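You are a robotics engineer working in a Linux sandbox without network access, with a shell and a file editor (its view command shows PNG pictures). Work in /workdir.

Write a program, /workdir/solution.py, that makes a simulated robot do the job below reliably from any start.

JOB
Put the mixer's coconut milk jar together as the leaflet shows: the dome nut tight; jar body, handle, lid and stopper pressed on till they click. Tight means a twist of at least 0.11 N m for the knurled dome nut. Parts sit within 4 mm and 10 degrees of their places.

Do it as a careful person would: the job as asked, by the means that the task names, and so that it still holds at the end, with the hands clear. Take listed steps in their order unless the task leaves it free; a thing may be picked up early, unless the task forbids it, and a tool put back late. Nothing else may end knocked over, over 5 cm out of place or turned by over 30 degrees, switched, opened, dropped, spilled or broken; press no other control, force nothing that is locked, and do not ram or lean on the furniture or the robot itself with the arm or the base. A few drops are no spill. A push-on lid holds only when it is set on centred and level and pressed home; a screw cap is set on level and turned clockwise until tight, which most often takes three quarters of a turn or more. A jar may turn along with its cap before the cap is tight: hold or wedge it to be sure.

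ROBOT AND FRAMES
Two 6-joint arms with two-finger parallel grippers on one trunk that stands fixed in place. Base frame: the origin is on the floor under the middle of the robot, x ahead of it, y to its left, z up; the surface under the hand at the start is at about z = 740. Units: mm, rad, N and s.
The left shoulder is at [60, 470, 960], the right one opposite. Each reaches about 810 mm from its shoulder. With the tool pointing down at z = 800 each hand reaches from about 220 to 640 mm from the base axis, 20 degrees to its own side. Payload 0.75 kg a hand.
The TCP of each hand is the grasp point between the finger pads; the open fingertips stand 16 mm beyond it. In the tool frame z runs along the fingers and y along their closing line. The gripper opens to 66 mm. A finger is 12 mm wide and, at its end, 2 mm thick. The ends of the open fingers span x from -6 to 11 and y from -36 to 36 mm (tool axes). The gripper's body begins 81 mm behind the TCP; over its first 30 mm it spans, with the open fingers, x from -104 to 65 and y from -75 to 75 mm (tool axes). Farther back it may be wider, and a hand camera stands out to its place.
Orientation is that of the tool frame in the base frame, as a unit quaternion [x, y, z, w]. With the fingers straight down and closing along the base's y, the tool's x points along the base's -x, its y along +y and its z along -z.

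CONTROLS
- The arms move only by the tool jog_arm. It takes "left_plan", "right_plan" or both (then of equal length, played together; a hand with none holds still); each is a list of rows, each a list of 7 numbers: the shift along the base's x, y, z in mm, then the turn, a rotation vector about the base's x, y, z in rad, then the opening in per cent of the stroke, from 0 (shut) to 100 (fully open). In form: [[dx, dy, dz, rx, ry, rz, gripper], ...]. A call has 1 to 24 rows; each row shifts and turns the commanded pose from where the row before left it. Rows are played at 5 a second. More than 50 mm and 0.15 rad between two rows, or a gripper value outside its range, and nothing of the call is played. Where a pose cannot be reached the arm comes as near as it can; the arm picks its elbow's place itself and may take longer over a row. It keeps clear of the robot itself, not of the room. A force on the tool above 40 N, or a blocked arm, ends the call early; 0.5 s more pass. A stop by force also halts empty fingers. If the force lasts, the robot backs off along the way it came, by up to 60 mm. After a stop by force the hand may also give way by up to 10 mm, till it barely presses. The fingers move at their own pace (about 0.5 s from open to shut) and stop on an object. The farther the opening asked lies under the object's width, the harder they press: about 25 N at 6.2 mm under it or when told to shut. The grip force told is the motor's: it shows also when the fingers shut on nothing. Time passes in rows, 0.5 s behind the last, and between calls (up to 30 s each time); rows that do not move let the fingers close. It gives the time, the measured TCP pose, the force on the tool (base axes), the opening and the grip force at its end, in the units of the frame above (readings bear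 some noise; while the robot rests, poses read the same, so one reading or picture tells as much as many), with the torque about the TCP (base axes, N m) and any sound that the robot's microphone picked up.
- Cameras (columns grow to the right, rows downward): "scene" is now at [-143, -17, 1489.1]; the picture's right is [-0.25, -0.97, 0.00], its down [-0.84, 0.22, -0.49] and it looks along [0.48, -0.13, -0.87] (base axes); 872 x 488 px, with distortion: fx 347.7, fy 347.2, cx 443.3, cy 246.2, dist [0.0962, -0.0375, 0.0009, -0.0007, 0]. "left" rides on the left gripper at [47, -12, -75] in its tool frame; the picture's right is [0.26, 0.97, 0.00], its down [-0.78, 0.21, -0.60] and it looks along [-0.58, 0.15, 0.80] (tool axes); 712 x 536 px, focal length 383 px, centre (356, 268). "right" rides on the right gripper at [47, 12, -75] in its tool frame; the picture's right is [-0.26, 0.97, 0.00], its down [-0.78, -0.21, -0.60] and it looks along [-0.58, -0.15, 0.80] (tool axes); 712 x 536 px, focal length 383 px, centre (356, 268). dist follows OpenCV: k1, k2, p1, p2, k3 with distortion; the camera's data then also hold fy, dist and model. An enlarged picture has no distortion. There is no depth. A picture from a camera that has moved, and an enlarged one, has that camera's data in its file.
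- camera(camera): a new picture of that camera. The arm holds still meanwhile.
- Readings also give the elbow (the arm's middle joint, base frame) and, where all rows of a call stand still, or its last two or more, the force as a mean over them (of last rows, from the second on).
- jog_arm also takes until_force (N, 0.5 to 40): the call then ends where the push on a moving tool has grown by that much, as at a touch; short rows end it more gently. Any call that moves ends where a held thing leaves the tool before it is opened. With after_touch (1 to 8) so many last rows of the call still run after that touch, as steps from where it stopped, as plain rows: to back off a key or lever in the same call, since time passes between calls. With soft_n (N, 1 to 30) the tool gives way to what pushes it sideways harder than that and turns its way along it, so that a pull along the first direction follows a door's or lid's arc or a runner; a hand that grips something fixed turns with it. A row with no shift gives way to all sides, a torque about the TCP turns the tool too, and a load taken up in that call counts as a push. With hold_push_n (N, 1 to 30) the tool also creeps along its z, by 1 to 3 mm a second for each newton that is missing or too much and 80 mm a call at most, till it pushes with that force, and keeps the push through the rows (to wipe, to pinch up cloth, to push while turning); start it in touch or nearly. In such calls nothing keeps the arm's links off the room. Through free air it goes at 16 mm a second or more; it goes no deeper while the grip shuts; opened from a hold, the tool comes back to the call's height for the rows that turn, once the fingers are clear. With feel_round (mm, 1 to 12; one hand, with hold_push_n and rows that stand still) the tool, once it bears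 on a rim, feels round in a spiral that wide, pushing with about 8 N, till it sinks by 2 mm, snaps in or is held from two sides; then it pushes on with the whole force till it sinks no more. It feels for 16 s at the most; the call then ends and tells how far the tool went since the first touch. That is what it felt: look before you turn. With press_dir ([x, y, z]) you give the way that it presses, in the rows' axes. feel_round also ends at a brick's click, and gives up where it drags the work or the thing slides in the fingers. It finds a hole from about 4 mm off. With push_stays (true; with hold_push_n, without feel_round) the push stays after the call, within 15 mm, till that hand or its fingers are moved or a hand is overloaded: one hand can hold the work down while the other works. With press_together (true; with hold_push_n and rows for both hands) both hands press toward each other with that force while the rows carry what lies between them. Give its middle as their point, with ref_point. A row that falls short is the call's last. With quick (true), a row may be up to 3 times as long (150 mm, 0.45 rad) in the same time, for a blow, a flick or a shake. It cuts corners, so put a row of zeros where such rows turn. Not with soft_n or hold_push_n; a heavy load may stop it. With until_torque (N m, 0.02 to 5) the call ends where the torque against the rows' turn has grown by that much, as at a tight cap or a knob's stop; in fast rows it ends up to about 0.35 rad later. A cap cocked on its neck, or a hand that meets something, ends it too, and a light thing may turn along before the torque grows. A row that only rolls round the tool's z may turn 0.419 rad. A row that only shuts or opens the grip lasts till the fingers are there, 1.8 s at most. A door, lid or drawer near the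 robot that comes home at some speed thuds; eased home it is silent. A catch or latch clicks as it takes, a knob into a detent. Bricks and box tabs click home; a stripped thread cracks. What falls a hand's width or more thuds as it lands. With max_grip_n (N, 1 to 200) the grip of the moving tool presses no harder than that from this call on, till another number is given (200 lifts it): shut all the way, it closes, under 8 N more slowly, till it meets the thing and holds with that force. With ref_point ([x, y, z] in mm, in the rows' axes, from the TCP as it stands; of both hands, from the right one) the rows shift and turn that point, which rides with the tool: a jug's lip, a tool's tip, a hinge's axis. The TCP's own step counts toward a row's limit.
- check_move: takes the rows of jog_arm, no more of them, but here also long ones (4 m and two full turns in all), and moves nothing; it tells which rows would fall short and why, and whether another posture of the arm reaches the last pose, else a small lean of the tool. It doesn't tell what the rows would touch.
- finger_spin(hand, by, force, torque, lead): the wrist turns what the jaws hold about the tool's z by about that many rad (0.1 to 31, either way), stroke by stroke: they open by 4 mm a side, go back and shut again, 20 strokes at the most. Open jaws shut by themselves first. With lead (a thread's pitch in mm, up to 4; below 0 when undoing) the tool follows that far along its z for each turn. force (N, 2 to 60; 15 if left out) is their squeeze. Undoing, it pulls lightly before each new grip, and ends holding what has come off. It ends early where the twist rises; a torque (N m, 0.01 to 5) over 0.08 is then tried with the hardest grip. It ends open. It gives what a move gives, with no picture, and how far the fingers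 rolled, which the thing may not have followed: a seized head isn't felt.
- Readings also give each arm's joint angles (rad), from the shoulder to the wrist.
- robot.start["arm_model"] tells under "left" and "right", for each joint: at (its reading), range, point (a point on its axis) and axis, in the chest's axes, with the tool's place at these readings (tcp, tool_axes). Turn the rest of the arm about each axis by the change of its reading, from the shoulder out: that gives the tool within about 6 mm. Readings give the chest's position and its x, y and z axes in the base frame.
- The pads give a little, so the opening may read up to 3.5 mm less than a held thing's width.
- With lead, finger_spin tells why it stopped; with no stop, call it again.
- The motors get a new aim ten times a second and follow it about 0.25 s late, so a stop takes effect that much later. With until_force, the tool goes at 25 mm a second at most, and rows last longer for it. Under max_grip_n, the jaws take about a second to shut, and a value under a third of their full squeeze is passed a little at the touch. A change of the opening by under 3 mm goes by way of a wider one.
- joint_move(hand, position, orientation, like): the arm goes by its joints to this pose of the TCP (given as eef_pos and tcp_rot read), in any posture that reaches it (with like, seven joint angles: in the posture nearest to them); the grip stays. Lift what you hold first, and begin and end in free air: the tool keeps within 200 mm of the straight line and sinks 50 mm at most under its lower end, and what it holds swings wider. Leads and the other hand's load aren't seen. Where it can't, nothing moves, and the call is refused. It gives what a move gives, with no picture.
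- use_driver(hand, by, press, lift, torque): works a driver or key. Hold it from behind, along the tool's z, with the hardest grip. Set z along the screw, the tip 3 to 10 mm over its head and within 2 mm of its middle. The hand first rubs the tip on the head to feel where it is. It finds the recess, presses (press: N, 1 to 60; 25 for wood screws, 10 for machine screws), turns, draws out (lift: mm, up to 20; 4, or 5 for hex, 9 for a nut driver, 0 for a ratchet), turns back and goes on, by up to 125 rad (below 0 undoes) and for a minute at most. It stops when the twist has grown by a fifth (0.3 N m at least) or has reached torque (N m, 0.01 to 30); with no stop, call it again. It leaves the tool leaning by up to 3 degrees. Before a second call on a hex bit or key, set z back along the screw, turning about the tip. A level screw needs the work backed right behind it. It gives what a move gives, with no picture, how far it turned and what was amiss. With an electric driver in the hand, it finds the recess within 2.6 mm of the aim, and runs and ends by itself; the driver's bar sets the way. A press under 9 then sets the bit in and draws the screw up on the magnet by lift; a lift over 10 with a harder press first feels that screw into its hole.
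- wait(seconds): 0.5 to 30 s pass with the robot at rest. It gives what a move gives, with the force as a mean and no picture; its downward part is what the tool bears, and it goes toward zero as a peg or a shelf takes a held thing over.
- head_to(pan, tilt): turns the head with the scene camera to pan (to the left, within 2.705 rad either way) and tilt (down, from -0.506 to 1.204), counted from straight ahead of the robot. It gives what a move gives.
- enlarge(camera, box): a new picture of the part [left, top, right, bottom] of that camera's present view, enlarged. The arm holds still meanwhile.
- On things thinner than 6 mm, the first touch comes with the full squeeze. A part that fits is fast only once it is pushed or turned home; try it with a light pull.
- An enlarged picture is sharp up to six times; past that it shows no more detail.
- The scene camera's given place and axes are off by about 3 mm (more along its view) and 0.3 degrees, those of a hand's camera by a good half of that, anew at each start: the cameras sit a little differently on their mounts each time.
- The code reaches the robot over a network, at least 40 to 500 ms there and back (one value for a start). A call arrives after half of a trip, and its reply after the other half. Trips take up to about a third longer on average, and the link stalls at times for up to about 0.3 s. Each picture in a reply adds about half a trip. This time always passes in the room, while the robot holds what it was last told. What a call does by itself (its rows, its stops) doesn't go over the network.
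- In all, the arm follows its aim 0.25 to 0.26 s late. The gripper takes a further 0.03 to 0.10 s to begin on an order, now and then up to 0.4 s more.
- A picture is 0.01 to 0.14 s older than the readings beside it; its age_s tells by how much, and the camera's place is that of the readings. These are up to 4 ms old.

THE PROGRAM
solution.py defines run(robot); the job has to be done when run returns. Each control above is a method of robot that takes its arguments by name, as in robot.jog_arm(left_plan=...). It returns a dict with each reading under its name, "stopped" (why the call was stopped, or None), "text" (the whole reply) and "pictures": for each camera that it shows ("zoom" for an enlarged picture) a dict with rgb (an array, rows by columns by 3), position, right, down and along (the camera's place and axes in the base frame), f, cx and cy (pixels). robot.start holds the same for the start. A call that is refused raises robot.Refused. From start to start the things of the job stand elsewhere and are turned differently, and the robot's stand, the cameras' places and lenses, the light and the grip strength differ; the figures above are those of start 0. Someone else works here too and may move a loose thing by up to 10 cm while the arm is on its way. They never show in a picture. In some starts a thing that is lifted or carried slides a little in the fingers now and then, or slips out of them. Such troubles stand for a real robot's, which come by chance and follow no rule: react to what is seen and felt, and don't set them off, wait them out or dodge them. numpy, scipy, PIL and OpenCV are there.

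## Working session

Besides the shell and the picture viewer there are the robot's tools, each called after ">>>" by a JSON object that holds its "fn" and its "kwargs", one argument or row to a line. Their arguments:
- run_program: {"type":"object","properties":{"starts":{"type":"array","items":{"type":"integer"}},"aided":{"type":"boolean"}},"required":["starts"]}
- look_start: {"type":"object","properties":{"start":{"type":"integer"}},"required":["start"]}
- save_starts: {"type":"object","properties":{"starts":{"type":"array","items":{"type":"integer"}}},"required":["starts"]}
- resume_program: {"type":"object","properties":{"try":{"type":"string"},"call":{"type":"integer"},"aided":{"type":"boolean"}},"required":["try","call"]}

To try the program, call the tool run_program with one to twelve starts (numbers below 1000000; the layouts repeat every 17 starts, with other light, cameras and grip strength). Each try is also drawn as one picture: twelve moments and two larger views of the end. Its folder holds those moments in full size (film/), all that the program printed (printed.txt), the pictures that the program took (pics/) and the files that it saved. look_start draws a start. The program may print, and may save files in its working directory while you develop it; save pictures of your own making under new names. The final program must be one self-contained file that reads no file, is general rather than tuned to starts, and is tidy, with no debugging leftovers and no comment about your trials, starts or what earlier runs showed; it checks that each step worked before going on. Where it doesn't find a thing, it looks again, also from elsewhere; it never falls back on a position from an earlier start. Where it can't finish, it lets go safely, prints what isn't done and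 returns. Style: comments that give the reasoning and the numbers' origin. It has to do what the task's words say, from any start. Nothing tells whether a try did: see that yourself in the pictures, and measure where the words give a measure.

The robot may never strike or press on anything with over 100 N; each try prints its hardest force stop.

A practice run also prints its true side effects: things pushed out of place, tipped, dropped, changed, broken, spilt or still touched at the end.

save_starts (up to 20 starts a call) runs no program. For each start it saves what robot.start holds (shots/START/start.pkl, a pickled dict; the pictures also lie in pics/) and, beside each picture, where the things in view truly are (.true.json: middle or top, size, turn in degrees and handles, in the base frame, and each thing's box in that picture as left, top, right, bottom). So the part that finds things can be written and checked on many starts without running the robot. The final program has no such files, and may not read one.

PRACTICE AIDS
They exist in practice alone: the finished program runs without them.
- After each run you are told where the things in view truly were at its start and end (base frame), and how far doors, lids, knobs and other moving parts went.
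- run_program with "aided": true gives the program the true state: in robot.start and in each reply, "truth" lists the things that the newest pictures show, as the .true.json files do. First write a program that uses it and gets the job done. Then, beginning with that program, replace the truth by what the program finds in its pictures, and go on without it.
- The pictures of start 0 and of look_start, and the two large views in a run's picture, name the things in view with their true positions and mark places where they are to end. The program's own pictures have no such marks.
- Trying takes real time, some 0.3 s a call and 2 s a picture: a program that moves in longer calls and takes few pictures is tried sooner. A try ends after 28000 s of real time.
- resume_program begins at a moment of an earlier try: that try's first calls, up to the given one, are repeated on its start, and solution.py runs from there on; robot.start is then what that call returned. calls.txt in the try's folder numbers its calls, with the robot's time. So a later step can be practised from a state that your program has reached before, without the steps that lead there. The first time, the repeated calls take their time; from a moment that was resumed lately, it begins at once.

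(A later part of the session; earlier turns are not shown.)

```bash
cd /workdir/dev; cat s60_plan.py
```

```text
# ---------------------------------------------------------------------------
# Planning: which hand takes a part how, where there is room, and by which way.
# ---------------------------------------------------------------------------
def shell(xs, ys, zs, spacing=10.0):
    """Points on the faces of a box."""
    lines = [np.linspace(low, high, int((high - low) / spacing) + 2) for low, high in (xs, ys, zs)]
    grid = np.stack(np.meshgrid(*lines), axis=-1).reshape(-1, 3)
    return grid[np.any((grid == grid.min(axis=0)) | (grid == grid.max(axis=0)), axis=1)]


def finger_points():
    """Points round one shut finger, from its sections (z, least x, greatest x, thickness)."""
    sections = np.array([(-81, -28, 31, 29), (-52, -28, 31, 29), (-42, -23, 22, 28), (-20, -15, 17, 19), (16.7, -2, 9, 1)])
    rings = []
    for z in (16.7, 13, 9, 5, 0, -6, -13, -20, -28, -36, -44, -52, -61, -71):
        low, high, thickness = (np.interp(z, sections[:, 0], sections[:, k]) for k in (1, 2, 3))
        ring_ = shell((low, high), (0.07 * max(-z, 0), thickness), (z - 99, z + 99), 5.0 if z > -10 else 9.0)
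        rings.append(np.unique(ring_[np.abs(ring_[:, 2] - z) < 98][:, :2], axis=0) @ np.eye(2, 3) + EZ * z)
    return np.vstack(rings)


HAND_POINTS = np.vstack([shell(*spans, spacing) for spans, spacing in zip(HAND_BOXES, (10, 14, 14, 10, 18))])
FINGER_POINTS = finger_points()
HEAD = np.array([-143.0, 0.0, 1490.0])
TOOL_DOWN = np.diag([-1.0, 1.0, -1.0])


def hand_shape(opening):
    """Points on the hand, and the room that each needs: the farther from the fingertips, the less sure its place."""
    finger_ = FINGER_POINTS + EY * opening / 2
    points = np.vstack([finger_, finger_ * [1, -1, 1], HAND_POINTS])
    return points, np.minimum(0.5 + 0.07 * (PAD[2] - points[:, 2]), 9.0)


class Room:
    """Some of the scene's things, as obstacles."""
    AMPLE = 30.0

    def __init__(self, scene, without=()):
        self.scene = scene
        clouds = [part.cloud()[part.materials != WOOD] for part in scene.known() if part not in without]
        self.points = np.vstack(clouds + [np.zeros((1, 3))])
        self.tree = cKDTree(self.points)

    def distance(self, points):
        return np.minimum(self.tree.query(points, distance_upper_bound=self.AMPLE)[0], self.AMPLE)

    def clearance(self, tool, shape):
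        """The room to spare between the obstacles and a shape that rides with the tool, and under it."""
        points, margins = apply(tool, shape[0]), shape[1]
        return np.min(self.distance(points) - margins), np.min(points[:, 2] - self.scene.ground(points) - margins)

    def rise_to_clear(self, cloud):
        """How far something must go straight up to be above all that stands in it or within 12 mm of it."""
        def cells(points):
            return tuple(np.clip((points[:, :2] + [0, 900]) // 4, 0, 449).astype(int).T)

        heights = np.full((450, 450), TABLE_Z, np.float32)
        np.maximum.at(heights, cells(self.points), self.points[:, 2])
        return float(np.max(cv2.dilate(heights, np.ones((7, 7)))[cells(cloud)] - cloud[:, 2]))


class Grips:
    """All the ways to take one part: tool poses in its frame, each with the width held and a cost."""

    def __init__(self, name):
        # fitting_costs is what a grip costs besides, if the part is to be fitted with it.
        self.poses, self.widths, self.fitting_costs = [], [], []
        round_ = np.arange(0, 360, 15) * DEG
        if name in ("bush", "spacer", "nut", "lid", "stopper"):
            height, width, bite = {"bush": (4.5, 25, 4), "spacer": (4.5, 18.7, 4), "nut": (8, 24.6, 5.5),
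                                   "lid": (22, 37.6, 7), "stopper": (24, 19.6, 5.5)}[name]
            for angle in round_:
                # The nut is turned by rolling the tool, so it belongs on the tool's axis.
                self._add(EZ * height, heading(angle), width, bite, ahead=0.5 if name == "nut" else PAD[0])
            for sign in (1, -1) if name == "stopper" else ():
                # A stopper that lies has its knob under its flange.
                self._add(EZ * 12.5, sign * EY, 38, 6, fitting_cost=np.inf)
        elif "beater" in name:
            four = name.startswith("four")
            for angle in (45, 135, 225, 315) if four else (90, 270):
                self._add(EZ * 4.5, heading(angle * DEG), 25 if four else 18.5, 4, leans=20 if four else 40)
        elif name == "handle":
            # Only a grip right over the peg guides it well enough. One on its side is taken across its bar, or along its peg.
            for sign in (1, -1):
                self._add((9, 0, 79), sign * EY, 19.6, 5)
                self._add((43.3, 0, 50), sign * EY, 21.2, 7, fitting_cost=np.inf)
                self._add((6, 0, 70.2), sign * EZ, 31.5, 5, fitting_cost=np.inf)
                for height in (30, 46):
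                    self._add((43.3, 0, height), sign * EX, 15.5, 6, fitting_cost=np.inf)
        else:
            # Rings too wide for the gripper are pinched by their wall.
            radius, height, width, bite, flare = {"foot": (51, 39.5, 7.5, 6.5, 0), "gasket": (42.7, 5.5, 7, 2.5, 0),
                                                  "sleeve": (35.6, 90, 3.2, 8, 0), "body": (57, 96, 3, 9, 0.131)}[name]
            for angle in round_:
                for sign in (1, -1):
                    self._add(radius * heading(angle) + EZ * height, sign * unit(heading(angle) - flare * EZ), width, bite, leans=50)
        self.poses, self.widths, self.fitting_costs = np.array(self.poses), np.array(self.widths), np.array(self.fitting_costs)
        # What the hand's camera cannot see of a part, it cannot steer.
        points = Part(name).points[::20]
        seen = np.array([apply(inv(grip @ MOUNTS["right"]), points) for grip in self.poses])
        self.costs = 8 * np.mean(seen[..., 1] < -0.68 * seen[..., 2], axis=1)
        if name in ("nut", "gasket"):
            # A leaning fingertip would meet the foot's wall before the gasket is inside it.
            self.fitting_costs[-self.poses[:, 2, 2] < np.cos((15 if name == "gasket" else 5) * DEG)] = np.inf
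        elif name == "handle":
            # From straight above its tilt does not show.
            eyes_x = (self.poses @ MOUNTS["right"])[:, 0, 3]
            self.fitting_costs += 4.0 * (np.abs(eyes_x - 22) < 45)

    def _add(self, contact, closing, width, bite, leans=170, ahead=PAD[0], fitting_cost=0.0):
        """Grips that close along one line through the contact, with the fingertips bite mm beyond it."""
        down = unit(closing * closing[2] - EZ) if abs(closing[2]) < 1 else EX
        upright = np.c_[np.cross(closing, down), closing, down]
        for R in turns(closing, np.arange(-leans, leans + 1, 10) * DEG) @ upright:
            self.poses.append(pose(contact - R @ [ahead, 0, PAD[2] - bite], R))
            self.widths.append(width)
            self.fitting_costs.append(fitting_cost)


GRIPS = {name: Grips(name) for name in SHAPES if name not in FURNITURE}
# How much wider than a part the fingers stand to take it, and to let it go.
TAKING, RELEASING = 18.0, 8.0


class Move:
    """A plan to take a part from one pose to another with one grip. It ends at a goal (final), in the air or on the table."""

    def __init__(self, arm, part, index, start, goal, lift, drop, final, in_air):
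        self.arm, self.part, self.index, self.start, self.goal = arm, part, index, start, goal
        self.lift, self.drop, self.final, self.in_air = lift, drop, final, in_air
        grips = GRIPS[part.name]
        self.grip, self.width = grips.poses[index], grips.widths[index]
        self.opening, self.release = self.width + TAKING, self.width + RELEASING


class Planner:
    """Finds the cheapest chain of moves that brings a part to one of some goal poses.

    Where no grip suits both ends, because the part lies on its side or only the
    other arm reaches it, the chain leads over rests on the table or from hand to hand.
    """
    MOVE_COST = 7.0

    def __init__(self, scene, arms, part):
        self.scene, self.arms, self.part, self.grips = scene, arms, part, GRIPS[part.name]
        group = scene.group(part)
        self.room = Room(scene, without=group)
        self.own = np.vstack([apply(inv(part.world()) @ p.world(), p.points) for p in group])
        self.own_tree = cKDTree(self.own)
        self.shapes = {width + gap: hand_shape(width + gap) for width in set(self.grips.widths) for gap in (0, RELEASING, TAKING)}
        self.fouled, self.checked = {}, {}
        self.holder = next((arm for arm in arms if arm.hold is not None and arm.hold.part is part), None)

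    def rise(self, T):
        """How far above a pose the part is free to move sideways."""
        return max(self.room.rise_to_clear(apply(T, self.own)), 12) + 14

    def posture_costs(self, poses, rise, lean_scale):
        """For poses that differ by turn and place only: the cost of each arm and grip, obstacles aside."""
        costs = np.full((len(poses), len(self.arms), len(self.grips.poses)), np.inf, np.float32)
        tools = poses[0] @ self.grips.poses
        lean = np.arccos(np.clip(-tools[:, 2, 2], -1, 1))
        points, margins = self.shapes[max(self.shapes)]
        lowest = (tools[:, 2, :3] @ points.T - margins).min(axis=1) + tools[:, 2, 3]
        ground = min(apply(poses[0], self.own)[:, 2].min(), self.scene.ground(poses[0, :3, 3]))
        usable = np.flatnonzero((lean < 95 * DEG) & (lowest > ground - 2))
        tools = poses[:, None] @ self.grips.poses[usable]
        above = tools + rise * np.outer(np.eye(4)[2], np.eye(4)[3])
        for k, arm in enumerate(self.arms):
            costs[:, k, usable] = (np.maximum(awkwardness(inverse(arm.side, tools)), 0.7 * awkwardness(inverse(arm.side, above)))
                                   + (lean[usable] / lean_scale) ** 2 + self.grips.costs[usable])
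        return costs

    def crowding(self, T, index, gap=TAKING):
        """What it costs that things are near a hand which comes down to this grip; inf if it would touch."""
        grip, width = self.grips.poses[index], self.grips.widths[index]
        shape = self.shapes[width + gap]
        if index not in self.fouled:
            points, margins = self.shapes[width + TAKING]
            self.fouled[index] = np.min(self.own_tree.query(apply(grip, points), distance_upper_bound=10)[0] - 0.5 * margins) < 1
        tool = T @ grip
        key = ((tool[:3] * [20, 20, 20, 1] + 0.01).round().astype(int).tobytes(), width + gap)
        if key not in self.checked and not self.fouled[index]:
            spare, over_ground = self.room.clearance(tool, shape)
            # The open hand comes and goes along its fingers; the shut one lifts and lowers the part.
            for other, on_way in ((backed(tool, 14), shape), (backed(tool, 30), shape), (shifted(tool, EZ * 22), self.shapes[width])):
                spare = min(spare, self.room.clearance(other, on_way)[0]) if spare > 0 else spare
            # A part that is in hand has to go somewhere, even if a fingertip then touches the table.
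            sunk = over_ground < (-3 if self.holder and self.holder.hold.index == index else -0.3)
            self.checked[key] = np.inf if spare <= 0 or sunk else (max(8 - spare, 0) / 4) ** 2
        return np.inf if self.fouled[index] else self.checked[key]

    def rests(self):
        """For each way up that the part can be set down: its poses at some roomy sites, turned every way."""
        families = []
        for up in SET_DOWN.get(self.part.name, [EZ]):
            R = turn_between(up, EZ)
            middle, cloud = R @ self.part.middle, self.own @ R.T
            lying, chosen = pose([-middle[0], -middle[1], -cloud[:, 2].min()], R), []
            radii, low = np.linalg.norm((cloud - middle)[:, :2], axis=1), cloud[:, 2] < cloud[:, 2].min() + BOARD_TOP
            sites, spare = free_sites(self.scene, radii.max(), radii[low].max(), self.scene.group(self.part))
            far = np.max([np.linalg.norm((sites - shoulder(side))[:, :2], axis=1) for side in (1, -1)], axis=0)
            # First some sites that both arms reach, then those with the most room.
            for costs, count in ((0.5 * far - np.minimum(spare, 35), 8), (0.1 * far - np.minimum(spare, 60), 20)):
                for site in sites[np.argsort(costs)]:
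                    if len(chosen) < count and all(norm(site - other) > 45 for other in chosen):
                        chosen.append(site)
            if chosen:
                families.append(np.array([pose(site, yaw) @ lying for site in chosen for yaw in turns(EZ, np.arange(12) * 30 * DEG)]))
        return families

    def starts(self):
        """The part's pose. A round one may be taken to lie any way about its axis: one with its y level, or any if it stands."""
        T = self.part.world()
        if self.part.period or self.part.rides_with is not None:
            return [T]
        spins = np.arange(12) * 30 * DEG if T[2, 2] < -0.9 else [0]
        return [T @ pose(R=rot(EZ * (np.arctan2(T[2, 1], T[2, 0]) + spin))) for spin in spins]

    def handovers(self):
        """The handle alone has room for two hands: poses in the air, and for each the grips' costs and the arm that gives.

        One hand holds its bar from the side and the other takes its top from
        above. Both lean in by 45 degrees, which keeps them 30 mm apart or more.
        """
        along, on_bar = self.grips.poses[:, 2, 2], np.isin(self.grips.widths, (15.5, 21.2))
        giving, taking = on_bar & (along > -0.2) & (along < 0.6), np.isfinite(self.grips.fitting_costs) & (along < -0.9)
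        for k, arm in enumerate(self.arms if self.part.name == "handle" else []):
            for R in rot(-EX * arm.side * 45 * DEG) @ turns(EZ, np.arange(4) * 90 * DEG):
                T = pose([380, 0, 970] - R @ self.part.middle, R)
                costs = self.posture_costs(T[None], 30, 45 * DEG)[0]
                costs[k, ~giving] = costs[1 - k, ~taking] = np.inf
                yield T, np.where(costs < 4, costs, np.inf), k

    def plan(self, goals, goal_costs=0.0, fitting=True):
        """The Moves of the cheapest chain, and its cost. fitting is false where the goals are on the table."""
        starts = self.starts()
        poses, first = np.array(starts + list(goals)), len(starts)
        ends = len(poses)
        costs = np.concatenate([self.posture_costs(T[None], self.rise(T), 26 * DEG) for T in starts]
                               + [self.posture_costs(poses[first:], self.rise(poses[first]), (20 if fitting else 26) * DEG)])
        costs[first:] += self.grips.fitting_costs if fitting else 0
        costs[costs > 25] = np.inf
        values, givers = np.r_[np.full(first, np.inf), np.ones(ends - first) * goal_costs], {}
        for node, index in zip(*np.nonzero(np.isfinite(costs).any(axis=1))):
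            costs[node, :, index] += self.crowding(poses[node], index, TAKING if node < first else RELEASING)
        if self.holder:
            costs[0] = np.inf
            costs[0, self.arms.index(self.holder), self.holder.hold.index] = 0
        chain, cost = self._cheapest(costs, values, first, givers)
        if cost > 2 * self.MOVE_COST + np.min(values):
            for T, in_air, giver in self.handovers():
                givers[len(poses)] = giver
                poses, costs = np.concatenate([poses, [T]]), np.concatenate([costs, [in_air]])
            for family in self.rests():
                poses, costs = np.concatenate([poses, family]), np.concatenate([costs, self.posture_costs(family, 30, 26 * DEG)])
            values, done = np.r_[values, np.full(len(poses) - ends, np.inf)], set()
            # Obstacles at the rests are costly to check, so that is done only for the chain that is ahead.
            while True:
                chain, cost = self._cheapest(costs, values, first, givers)
                unchecked = {(node, index) for a, _, index, b in chain for node in (a, b) if node >= ends} - done
                if not unchecked:
                    break
                for node, index in unchecked:
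                    crowding = self.crowding(poses[node], index)
                    costs[slice(None) if self.fouled[index] else node, :, index] += crowding
                done |= unchecked
        if not chain:
            raise Setback("no hand has a way to bring the %s to its place" % self.part.name)
        return [Move(self.arms[k], self.part, index, poses[a], poses[b], self.rise(poses[a]), self.rise(poses[b]), b < ends, b in givers)
                for a, k, index, b in chain], cost

    def _cheapest(self, costs, values, starts, givers):
        """Work back from the goals, a move at a time; gives (from, arm, grip, to) for each move from one of the first poses."""
        rounds, best = [], ([], np.inf)
        for _ in range(5):
            if best[1] < (len(rounds) + 1) * self.MOVE_COST:
                break
            landing = costs + values[:, None, None].astype(np.float32)
            for node, k in givers.items():
                landing[node, 1 - k] = np.inf
            taking = costs + landing.min(axis=0)
            for node, k in givers.items():
                taking[node, k] = np.inf
            rounds.append((taking.reshape(len(costs), -1).argmin(axis=1), landing.argmin(axis=0)))
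            values = taking.min(axis=(1, 2)) + self.MOVE_COST
            node = values[:starts].argmin()
            if values[node] < best[1]:
                chain, cost = [], values[node]
                for holds, targets in rounds[::-1]:
                    k, index = divmod(holds[node], costs.shape[2])
                    chain.append((node, k, index, targets[k, index]))
                    node = targets[k, index]
                best = (chain, cost)
        return best


def plan_route(scene, arm, goal):
    """Joint angles, row by row, to a goal posture: as low as leaves the hand and its load 20 mm of room."""
    load = scene.group(arm.hold.part) if arm.hold else []
    room, (points, margins) = Room(scene, without=load), hand_shape(arm.width)
    for part in load:
        cloud = apply(inv(arm.tool), part.cloud()[::len(part.points) // 400 + 1])
        points, margins = np.vstack([points, cloud]), np.r_[margins, np.full(len(cloud), 2.0)]

    def spare(q):
        return np.array(room.clearance(forward(arm.side, q + arm.error[:6]), (points, margins)))

    ends = [arm.q, goal]
    heights, spares = [forward(arm.side, q)[2, 3] for q in ends], [spare(q) for q in ends]
    best = (-np.inf, None)
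    for level in min(heights) + np.array([0, 20, 45, 75, 110, 150, 200, 260]):
        corners = [ends[0]] + [raised(arm.side, q, level - z) for q, z in zip(ends, heights)] + [ends[1]]
        legs = [arm.swing(a, b) for a, b in zip(corners, corners[1:])]
        path = np.array([arm.q] + [q for leg in legs for q in leg])
        fine = np.array([a + (b - a) * share for a, b in zip(path, path[1:]) for share in (0.33, 0.67, 1)])
        # Near its ends a way cannot have more room than they have.
        places = np.array([forward(arm.side, q)[:3, 3] for q in fine])
        needed = np.min([s - 4 + 0.15 * np.linalg.norm(places - forward(arm.side, q)[:3, 3], axis=1, keepdims=True)
                         for q, s in zip(ends, spares)], axis=0)
        worst = np.min([spare(q) for q in fine] - np.minimum(needed, 20))
        if worst > best[0] + 1:
            best = (worst, path[1:])
        if worst >= 0:
            break
    if best[0] < -14:
        raise Setback("there is no free way for the %s arm" % arm.name)
    return best[1]


def free_sites(scene, radius, base, without):
    """Places on the table or a board where a thing with these radii would stand flat, with the room left round it at each."""
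    grid = np.stack(np.meshgrid(np.arange(scene.edge + base + 25, 620, 12.0), np.arange(-480, 330, 12.0), 0.0), axis=-1).reshape(-1, 3)
    rim = grid[:, None] + (base + 10) * turns(EZ, np.arange(24) * 15 * DEG)[:, :, 0]
    grid[:, 2] = scene.ground(grid)
    flat = np.all(scene.ground(rim) == grid[:, 2:], axis=1)
    spare = cKDTree(Room(scene, without).points[:, :2]).query(grid[:, :2])[0] - radius
    keep = flat & (spare > 10)
    return grid[keep], spare[keep]


def best_posture(scene, arms, tools_for, costs, opening, spare):
    """Of the tool poses that tools_for gives for each arm, the cheapest with room to spare; as (arm, joint angles)."""
    room, shape, options = Room(scene), hand_shape(opening), []
    for arm in arms:
        tools = tools_for(arm)
        qs = inverse(arm.side, tools)
        sums = costs + awkwardness(qs) + 0.1 * np.abs(qs - arm.q).sum(axis=1) + 2 * (1 + tools[:, 2, 2])
        options += [option for option in zip(sums, [arm] * len(qs), qs, tools) if np.isfinite(option[0])]
    for _, arm, q, tool in sorted(options, key=lambda option: option[0]):
        if min(room.clearance(tool, shape)) > spare:
            return arm, q
    raise Setback("no free hand can get there")


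def viewpoint(scene, arms, target, distance, without=()):
    """An arm and a posture from which its camera sees a point, and from another side than the head does."""
    sights = (turns(EZ, np.arange(12) * 30 * DEG)[:, None] @ turns(EY, np.array([15, 30, 45]) * DEG) @ -EZ).reshape(-1, 3)
    room, cameras, costs = Room(scene, without), [], []
    for sight in sights:
        hidden = np.mean(room.distance(target - np.outer(np.arange(30, distance, 10), sight)) < 15)
        for roll in turns(EZ, np.arange(12) * 30 * DEG):
            # The target is put 8 degrees above the picture's middle, clear of the fingers.
            cameras.append(pose(target - distance * sight, turn_between(EZ, sight) @ roll @ rot(-EX * 8 * DEG)))
            costs.append(20 * hidden + 2 * max(sight @ unit(target - HEAD), 0.6))
    return best_posture(scene, arms, lambda arm: np.array(cameras) @ inv(arm.mount), np.array(costs), STROKE, 20)


def upright_over(scene, arms, point, opening):
    """An arm and a posture with the fingertips at a point and level. The more a hand leans, the less surely it pushes straight down."""
    leans = np.tile(np.arange(-30, 31, 10), 24)
    Rs = turns(EZ, np.repeat(np.arange(24) * 15 * DEG, 7)) @ turns(EY, leans * DEG) @ TOOL_DOWN
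    tools = np.array([pose(point - R @ PAD, R) for R in Rs])
    return best_posture(scene, arms, lambda arm: tools, (leans / 8) ** 2, opening, 8)
```

```bash
cd /workdir/dev; cat s70_work.py
```

```text
# ---------------------------------------------------------------------------
# Handling: look, take, carry, set down.
# ---------------------------------------------------------------------------
# The stretch of table on which the things may lie, and the head's pan and tilt that show it.
WORK_AREA = np.array([(x, y, z) for x in (200, 730) for y in (-700, 460) for z in (TABLE_Z, TABLE_Z + 120)])
HEAD_PAN, HEAD_TILT = -0.13, 0.85


def swivel(camera, picture, shift):
    """Turn a camera so that what it should see moves by shift pixels."""
    camera.pose = camera.pose @ pose(R=rot(np.array([shift[1], -shift[0], 0]) / picture.f))


def ball(centre, radius):
    return centre + radius * np.vstack([np.eye(3), -np.eye(3)])


class Handler:
    def __init__(self, robot):
        self.link, self.scene = Link(robot), Scene()
        self.arms = self.link.arms
        self.link.turn_head(HEAD_PAN, HEAD_TILT)

    # ----- looking

    def holding(self):
        return any(arm.hold for arm in self.arms)

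    def hands(self):
        return [thing for arm in self.arms for thing in arm.solids()]

    def align_head(self, picture):
        """The hands' pictures have the last word on where things are: fit the head's own place to them."""
        head, hiding = self.link.head, self.scene.known() + self.hands()
        fixed = [part for part in self.scene.known() if isinstance(part.carriers()[-1], Part) and part.name != "leaflet"]
        if fixed:
            swivel(head, picture, best_shift(picture, fixed, hiding, 0.012 * picture.f)[0])
            fit([picture], fixed, hiding, {head: (head.pose, spread(4, 0.1))}, (8, 5, 3))

    def survey(self):
        """With both hands out of the way, find out from the head what lies where."""
        for arm in self.arms:
            self.park(arm)
        picture = self.link.mosaic(WORK_AREA, (3, 2))
        self.align_head(picture)
        self.scene.survey(picture)

    def look(self, arm, close=None, seek=None, head=False):
        """Fit the hand's pose and all things in view to its camera's picture; tells how well each agrees.

        close is a part to enlarge as well (with head, also from there); seek one that may be 14 mm off.
        """
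        scene, camera = self.scene, arm.camera
        pictures = [self.link.picture(arm)]
        if close is not None:
            pictures.append(self.link.close_up(arm, close.centre() + 1.25 * (close.cloud() - close.centre())))
        wide, prior = pictures[0], arm.camera_prior()
        things, hiding = scene.known(), scene.known() + self.hands()
        variances = np.diag(prior[1])
        doubt = 2.2 * wide.f * np.sqrt(variances[3:].max() + variances[:3].max() / 200 ** 2)
        if doubt > 14:
            swivel(camera, wide, best_shift(wide, [t for t in things if camera not in t.carriers()], hiding, min(doubt, 60))[0])
        counts = np.bincount(Edges(wide, things, hiding).owner, minlength=len(things))
        if head:
            pictures.append(self.link.close_up(None, ball(close.centre(), close.radius + 30)))
            self.align_head(pictures[-1])
            counts += np.bincount(Edges(pictures[-1], things, hiding).owner, minlength=len(things))
        things = [thing for thing, count in zip(things, counts) if count > 3 or thing is seek]
        priors = {c: (c.pose, c.spread) for thing in things for c in thing.carriers() if isinstance(c, Part)}
        priors[camera] = prior
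        shares, spreads = fit([wide], things, hiding, priors, (30, 20, 12, 7, 4, 3) if doubt > 14 else (14, 8, 4, 3))
        if seek is not None:
            middle = seek.centre()
            shift, _ = best_shift(wide, scene.group(seek), hiding, 14 * wide.f / norm(middle - camera.pose[:3, 3]))
            found = shifted(seek.world(), wide.point_at(wide.pixel_of(middle) + shift, middle[2]) - middle)
            self.reconsider(seek, [seek.pose @ inv(seek.world()) @ found], pictures, 0.03)
            priors[seek] = (seek.pose, seek.spread)
        if head:
            priors[self.link.head] = (self.link.head.pose, spread(2, 0.05))
        if seek is not None or close is not None:
            shares, spreads = fit(pictures, things, hiding, priors, (16, 10, 6, 4, 3) if head else (8, 5, 3))
        arm.learn(prior, spreads[camera])
        self.pictures = pictures
        return shares

    def reconsider(self, part, starts, pictures, lead=0.12):
        """Fit a part from its pose and from some others; tells whether one of those agreed better by lead, and was taken."""
        results = []
        for part.pose in [part.pose] + starts:
            shares, _ = fit(pictures, self.scene.group(part), self.scene.known() + self.hands(),
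                            {part: (part.pose, part.spread)}, (14, 8, 4, 3))
            results.append((overall(shares) + lead * (not results), part.pose))
        part.pose = max(results, key=lambda result: result[0])[1]
        return part.pose is not results[0][1]

    @staticmethod
    def expect(shares, part):
        """Raise a setback if enough of a part should show, and does not."""
        share, count = shares.get(part, (1, 0))
        if count > 12 and share < 0.7 * part.least_share:
            raise Setback("the %s is not where it was" % part.name)

    def colours(self, picture, wide, without):
        colours = Colours(picture, wide)
        for thing in self.scene.known() + self.hands():
            if without not in thing.carriers():
                colours.explain(thing)
        return colours

    def view(self, target, distance, without=()):
        """Bring an empty hand's camera to bear on a point; gives that arm."""
        arm, q = viewpoint(self.scene, [arm for arm in self.arms if arm.hold is None], target, distance, without)
        arm.opening = STROKE
        self.travel(arm, q)
        self.look(arm)
        return arm

    def inspect(self, part):
        """From the head alone it is hard to tell how a part lies: judge that anew, from close by as well. Gives the arm that looked."""
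        if part.pose is None:
            self.hunt(part)
        place = part.centre()
        arm = self.view(place, 165 + part.radius, self.scene.group(part))
        around = ball(place, 1.2 * part.radius + 18)
        wide, near, far = self.link.picture(arm), self.link.close_up(arm, around), self.link.close_up(None, around)
        self.align_head(far)
        self.scene.search(part, self.colours(near, wide, part), far, self.hands())
        if part.pose is None:
            part.refuted.append(place)
            raise Setback("the %s is not where it was" % part.name)
        part.refuted = []
        return arm

    def hunt(self, part):
        """The head cannot see a part: look for it with the hands' cameras, all over the table."""
        for y, x in ((y, x) for y in (-120, 80, -320, 260, -520) for x in (540, 340)):
            try:
                wide = self.link.picture(self.view(np.array([x, y, TABLE_Z]), 330))
            except Setback:
                continue
            self.scene.search(part, self.colours(wide, wide, part), hands=self.hands())
            if part.pose is not None:
                return
        raise Setback("the %s is nowhere to be seen" % part.name)

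    # ----- moving

    def park(self, arm):
        """Take a hand out of the other's way and out of the head camera's view."""
        goal = inverse(arm.side, pose([340, -490 * arm.side - 30, 1060], TOOL_DOWN))
        if np.abs(arm.q - goal)[:3].max() > 0.1:
            arm.follow(plan_route(self.scene, arm, goal))

    def travel(self, arm, goal):
        for other in self.arms:
            if other is not arm:
                self.park(other)
        arm.follow(plan_route(self.scene, arm, goal))

    @staticmethod
    def aim(arm, goal, point, tolerance):
        """Bring a point of the tool frame to within tolerance mm of its place, seen from above."""
        for _ in range(4):
            here = apply(arm.tool, point)
            miss, turn = apply(goal, point) - here, rotvec(inv(arm.tool) @ goal)
            if norm(miss[:2]) > 3.5 or abs(miss[2]) > 2.5 or norm(turn[:2]) > 2.5 * DEG:
                arm.line(goal)
            elif norm(miss[:2]) > tolerance or abs(turn[2]) > 1.5 * DEG:
                arm.nudge(here, miss, turn[2])
            else:
                break

    def take(self, move):
        """Take a part from where it lies, or from the other hand."""
        arm, part = move.arm, move.part
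        giver = next((other for other in self.arms if other.hold), None)

        def above(height):
            return backed(part.world() @ move.grip, height)

        arm.opening = move.opening
        if giver:
            self.check_hold(giver)
            # Each hand's pose has an error of its own.
            part.spread = spread(5, 4)
            arm.follow(plan_route(self.scene, arm, arm.joints_for(above(85))))
        else:
            part.pose = move.start
            self.travel(arm, facing(arm.side, raised(arm.side, arm.joints_for(above(40)), 70), part.centre()))
        self.expect(self.look(arm, close=part, seek=part), part)
        arm.line(above(30))
        self.expect(self.look(arm), part)
        self.aim(arm, above(30), PAD, 1.5)
        arm.line(above(0), pace=12)
        self.expect(self.look(arm), part)
        self.aim(arm, above(0), PAD, 0.8)
        arm.grip(0)
        # The pads give, and the body's flaring wall reads wider than it is.
        if not max(move.width - 4, 0.7) < arm.width < move.width + 5:
            arm.grip(move.opening)
            self.back_off(arm)
            raise Setback("the fingers missed the " + part.name)
        part.ride_with(arm.camera)
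        # It may slide a little in the pads, and swivel about them.
        from_pad = lever(part.pose[:3, 3] - apply(inv(arm.mount), PAD))
        part.spread, arm.hold = from_pad @ spread(1.5, 2.5) @ from_pad.T, move
        if giver:
            giver.hold = None
            giver.grip(giver.width + 18)
            giver.line(backed(giver.tool, 70), pace=15)
        else:
            arm.line(shifted(arm.tool, EZ * move.lift), pace=15)
        self.check_hold(arm)

    def check_hold(self, arm):
        """Measure how a part sits in the fingers; if it has slid, try its likely new places."""
        part = arm.hold.part
        # The hand's own camera sees too little of these to tell their tilt, and they hide from it what is below.
        before, head = part.pose, part.name in ("sleeve", "body", "handle", "lid")
        shares = self.look(arm, close=part, head=head)
        if shares.get(part, (0, 0))[0] < part.least_share + 0.2:
            pad = inv(arm.mount) @ pose(PAD)
            slides = [pose((x, 0, z), rot(EY * turn * DEG)) for x in (-5, 0, 5) for z in (-5, 0, 5) for turn in (-12, 0, 12)]
            if self.reconsider(part, [pad @ slide @ inv(pad) @ before for slide in slides], self.pictures[::2]):
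                shares = self.look(arm, close=part, head=head)
        self.expect(shares, part)
        return shares

    @staticmethod
    def tool_for(arm, goal):
        """The tool pose that puts the held part at the goal pose."""
        return goal @ inv(arm.hold.part.world()) @ arm.tool

    def let_go(self, arm):
        """Ease off any push, open the fingers a little and draw them back."""
        move = arm.hold
        arm.follow([arm.q], free=False)
        move.part.ride_with(None)
        arm.hold = None
        arm.grip(move.release)
        self.back_off(arm)

    @staticmethod
    def back_off(arm):
        arm.line(backed(arm.tool, 30), pace=15)
        arm.follow(arm.swing(arm.q, raised(arm.side, arm.q, 40)))

    def set_down(self, move):
        arm, part = move.arm, move.part
        self.check_hold(arm)
        arm.line(self.tool_for(arm, shifted(move.goal, -EZ * 1.5)), pace=6, free=False)
        self.let_go(arm)
        self.scene.settle(part, arm.camera.pose[:3, 3])

    def fetch(self, part, goals, goal_costs=0.0, fitting=True, seen=False):
        """Get a part in hand and over one of the goals, setting it down for a new grip where need be; gives the last Move."""
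        for _ in range(7):
            if not (seen or self.holding() or self.scene.is_pegged(part)):
                self.inspect(part)
            moves, seen = Planner(self.scene, self.arms, part).plan(goals(), goal_costs, fitting)[0], False
            for move in moves:
                if move.arm.hold:
                    move.arm.hold = move
                else:
                    self.take(move)
                self.travel(move.arm, move.arm.joints_for(self.tool_for(move.arm, shifted(move.goal, EZ * move.drop))))
                if move.final:
                    return move
                if not move.in_air:
                    self.set_down(move)
                    break
        raise Setback("the %s will not lie so that a hand can take it" % part.name)

    def recover(self):
        """After a setback: get the hands clear, then see anew what lies where."""
        for arm in self.arms:
            if arm.hold is not None and arm.width < max(arm.hold.width - 6, 0.7):
                arm.hold.part.pose = arm.hold.part.rides_with = arm.hold = None
            if arm.hold is not None:
                part = arm.hold.part
                rise = Room(self.scene, self.scene.group(part)).rise_to_clear(part.cloud()) + 15
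                if rise > 5:
                    arm.line(shifted(arm.tool, EZ * rise), pace=10)
            elif min(Room(self.scene).clearance(arm.tool, hand_shape(arm.width))) < 18:
                if arm.opening < arm.width - 1:
                    arm.grip(min(arm.width + 12, STROKE))
                self.back_off(arm)
        self.survey()
```

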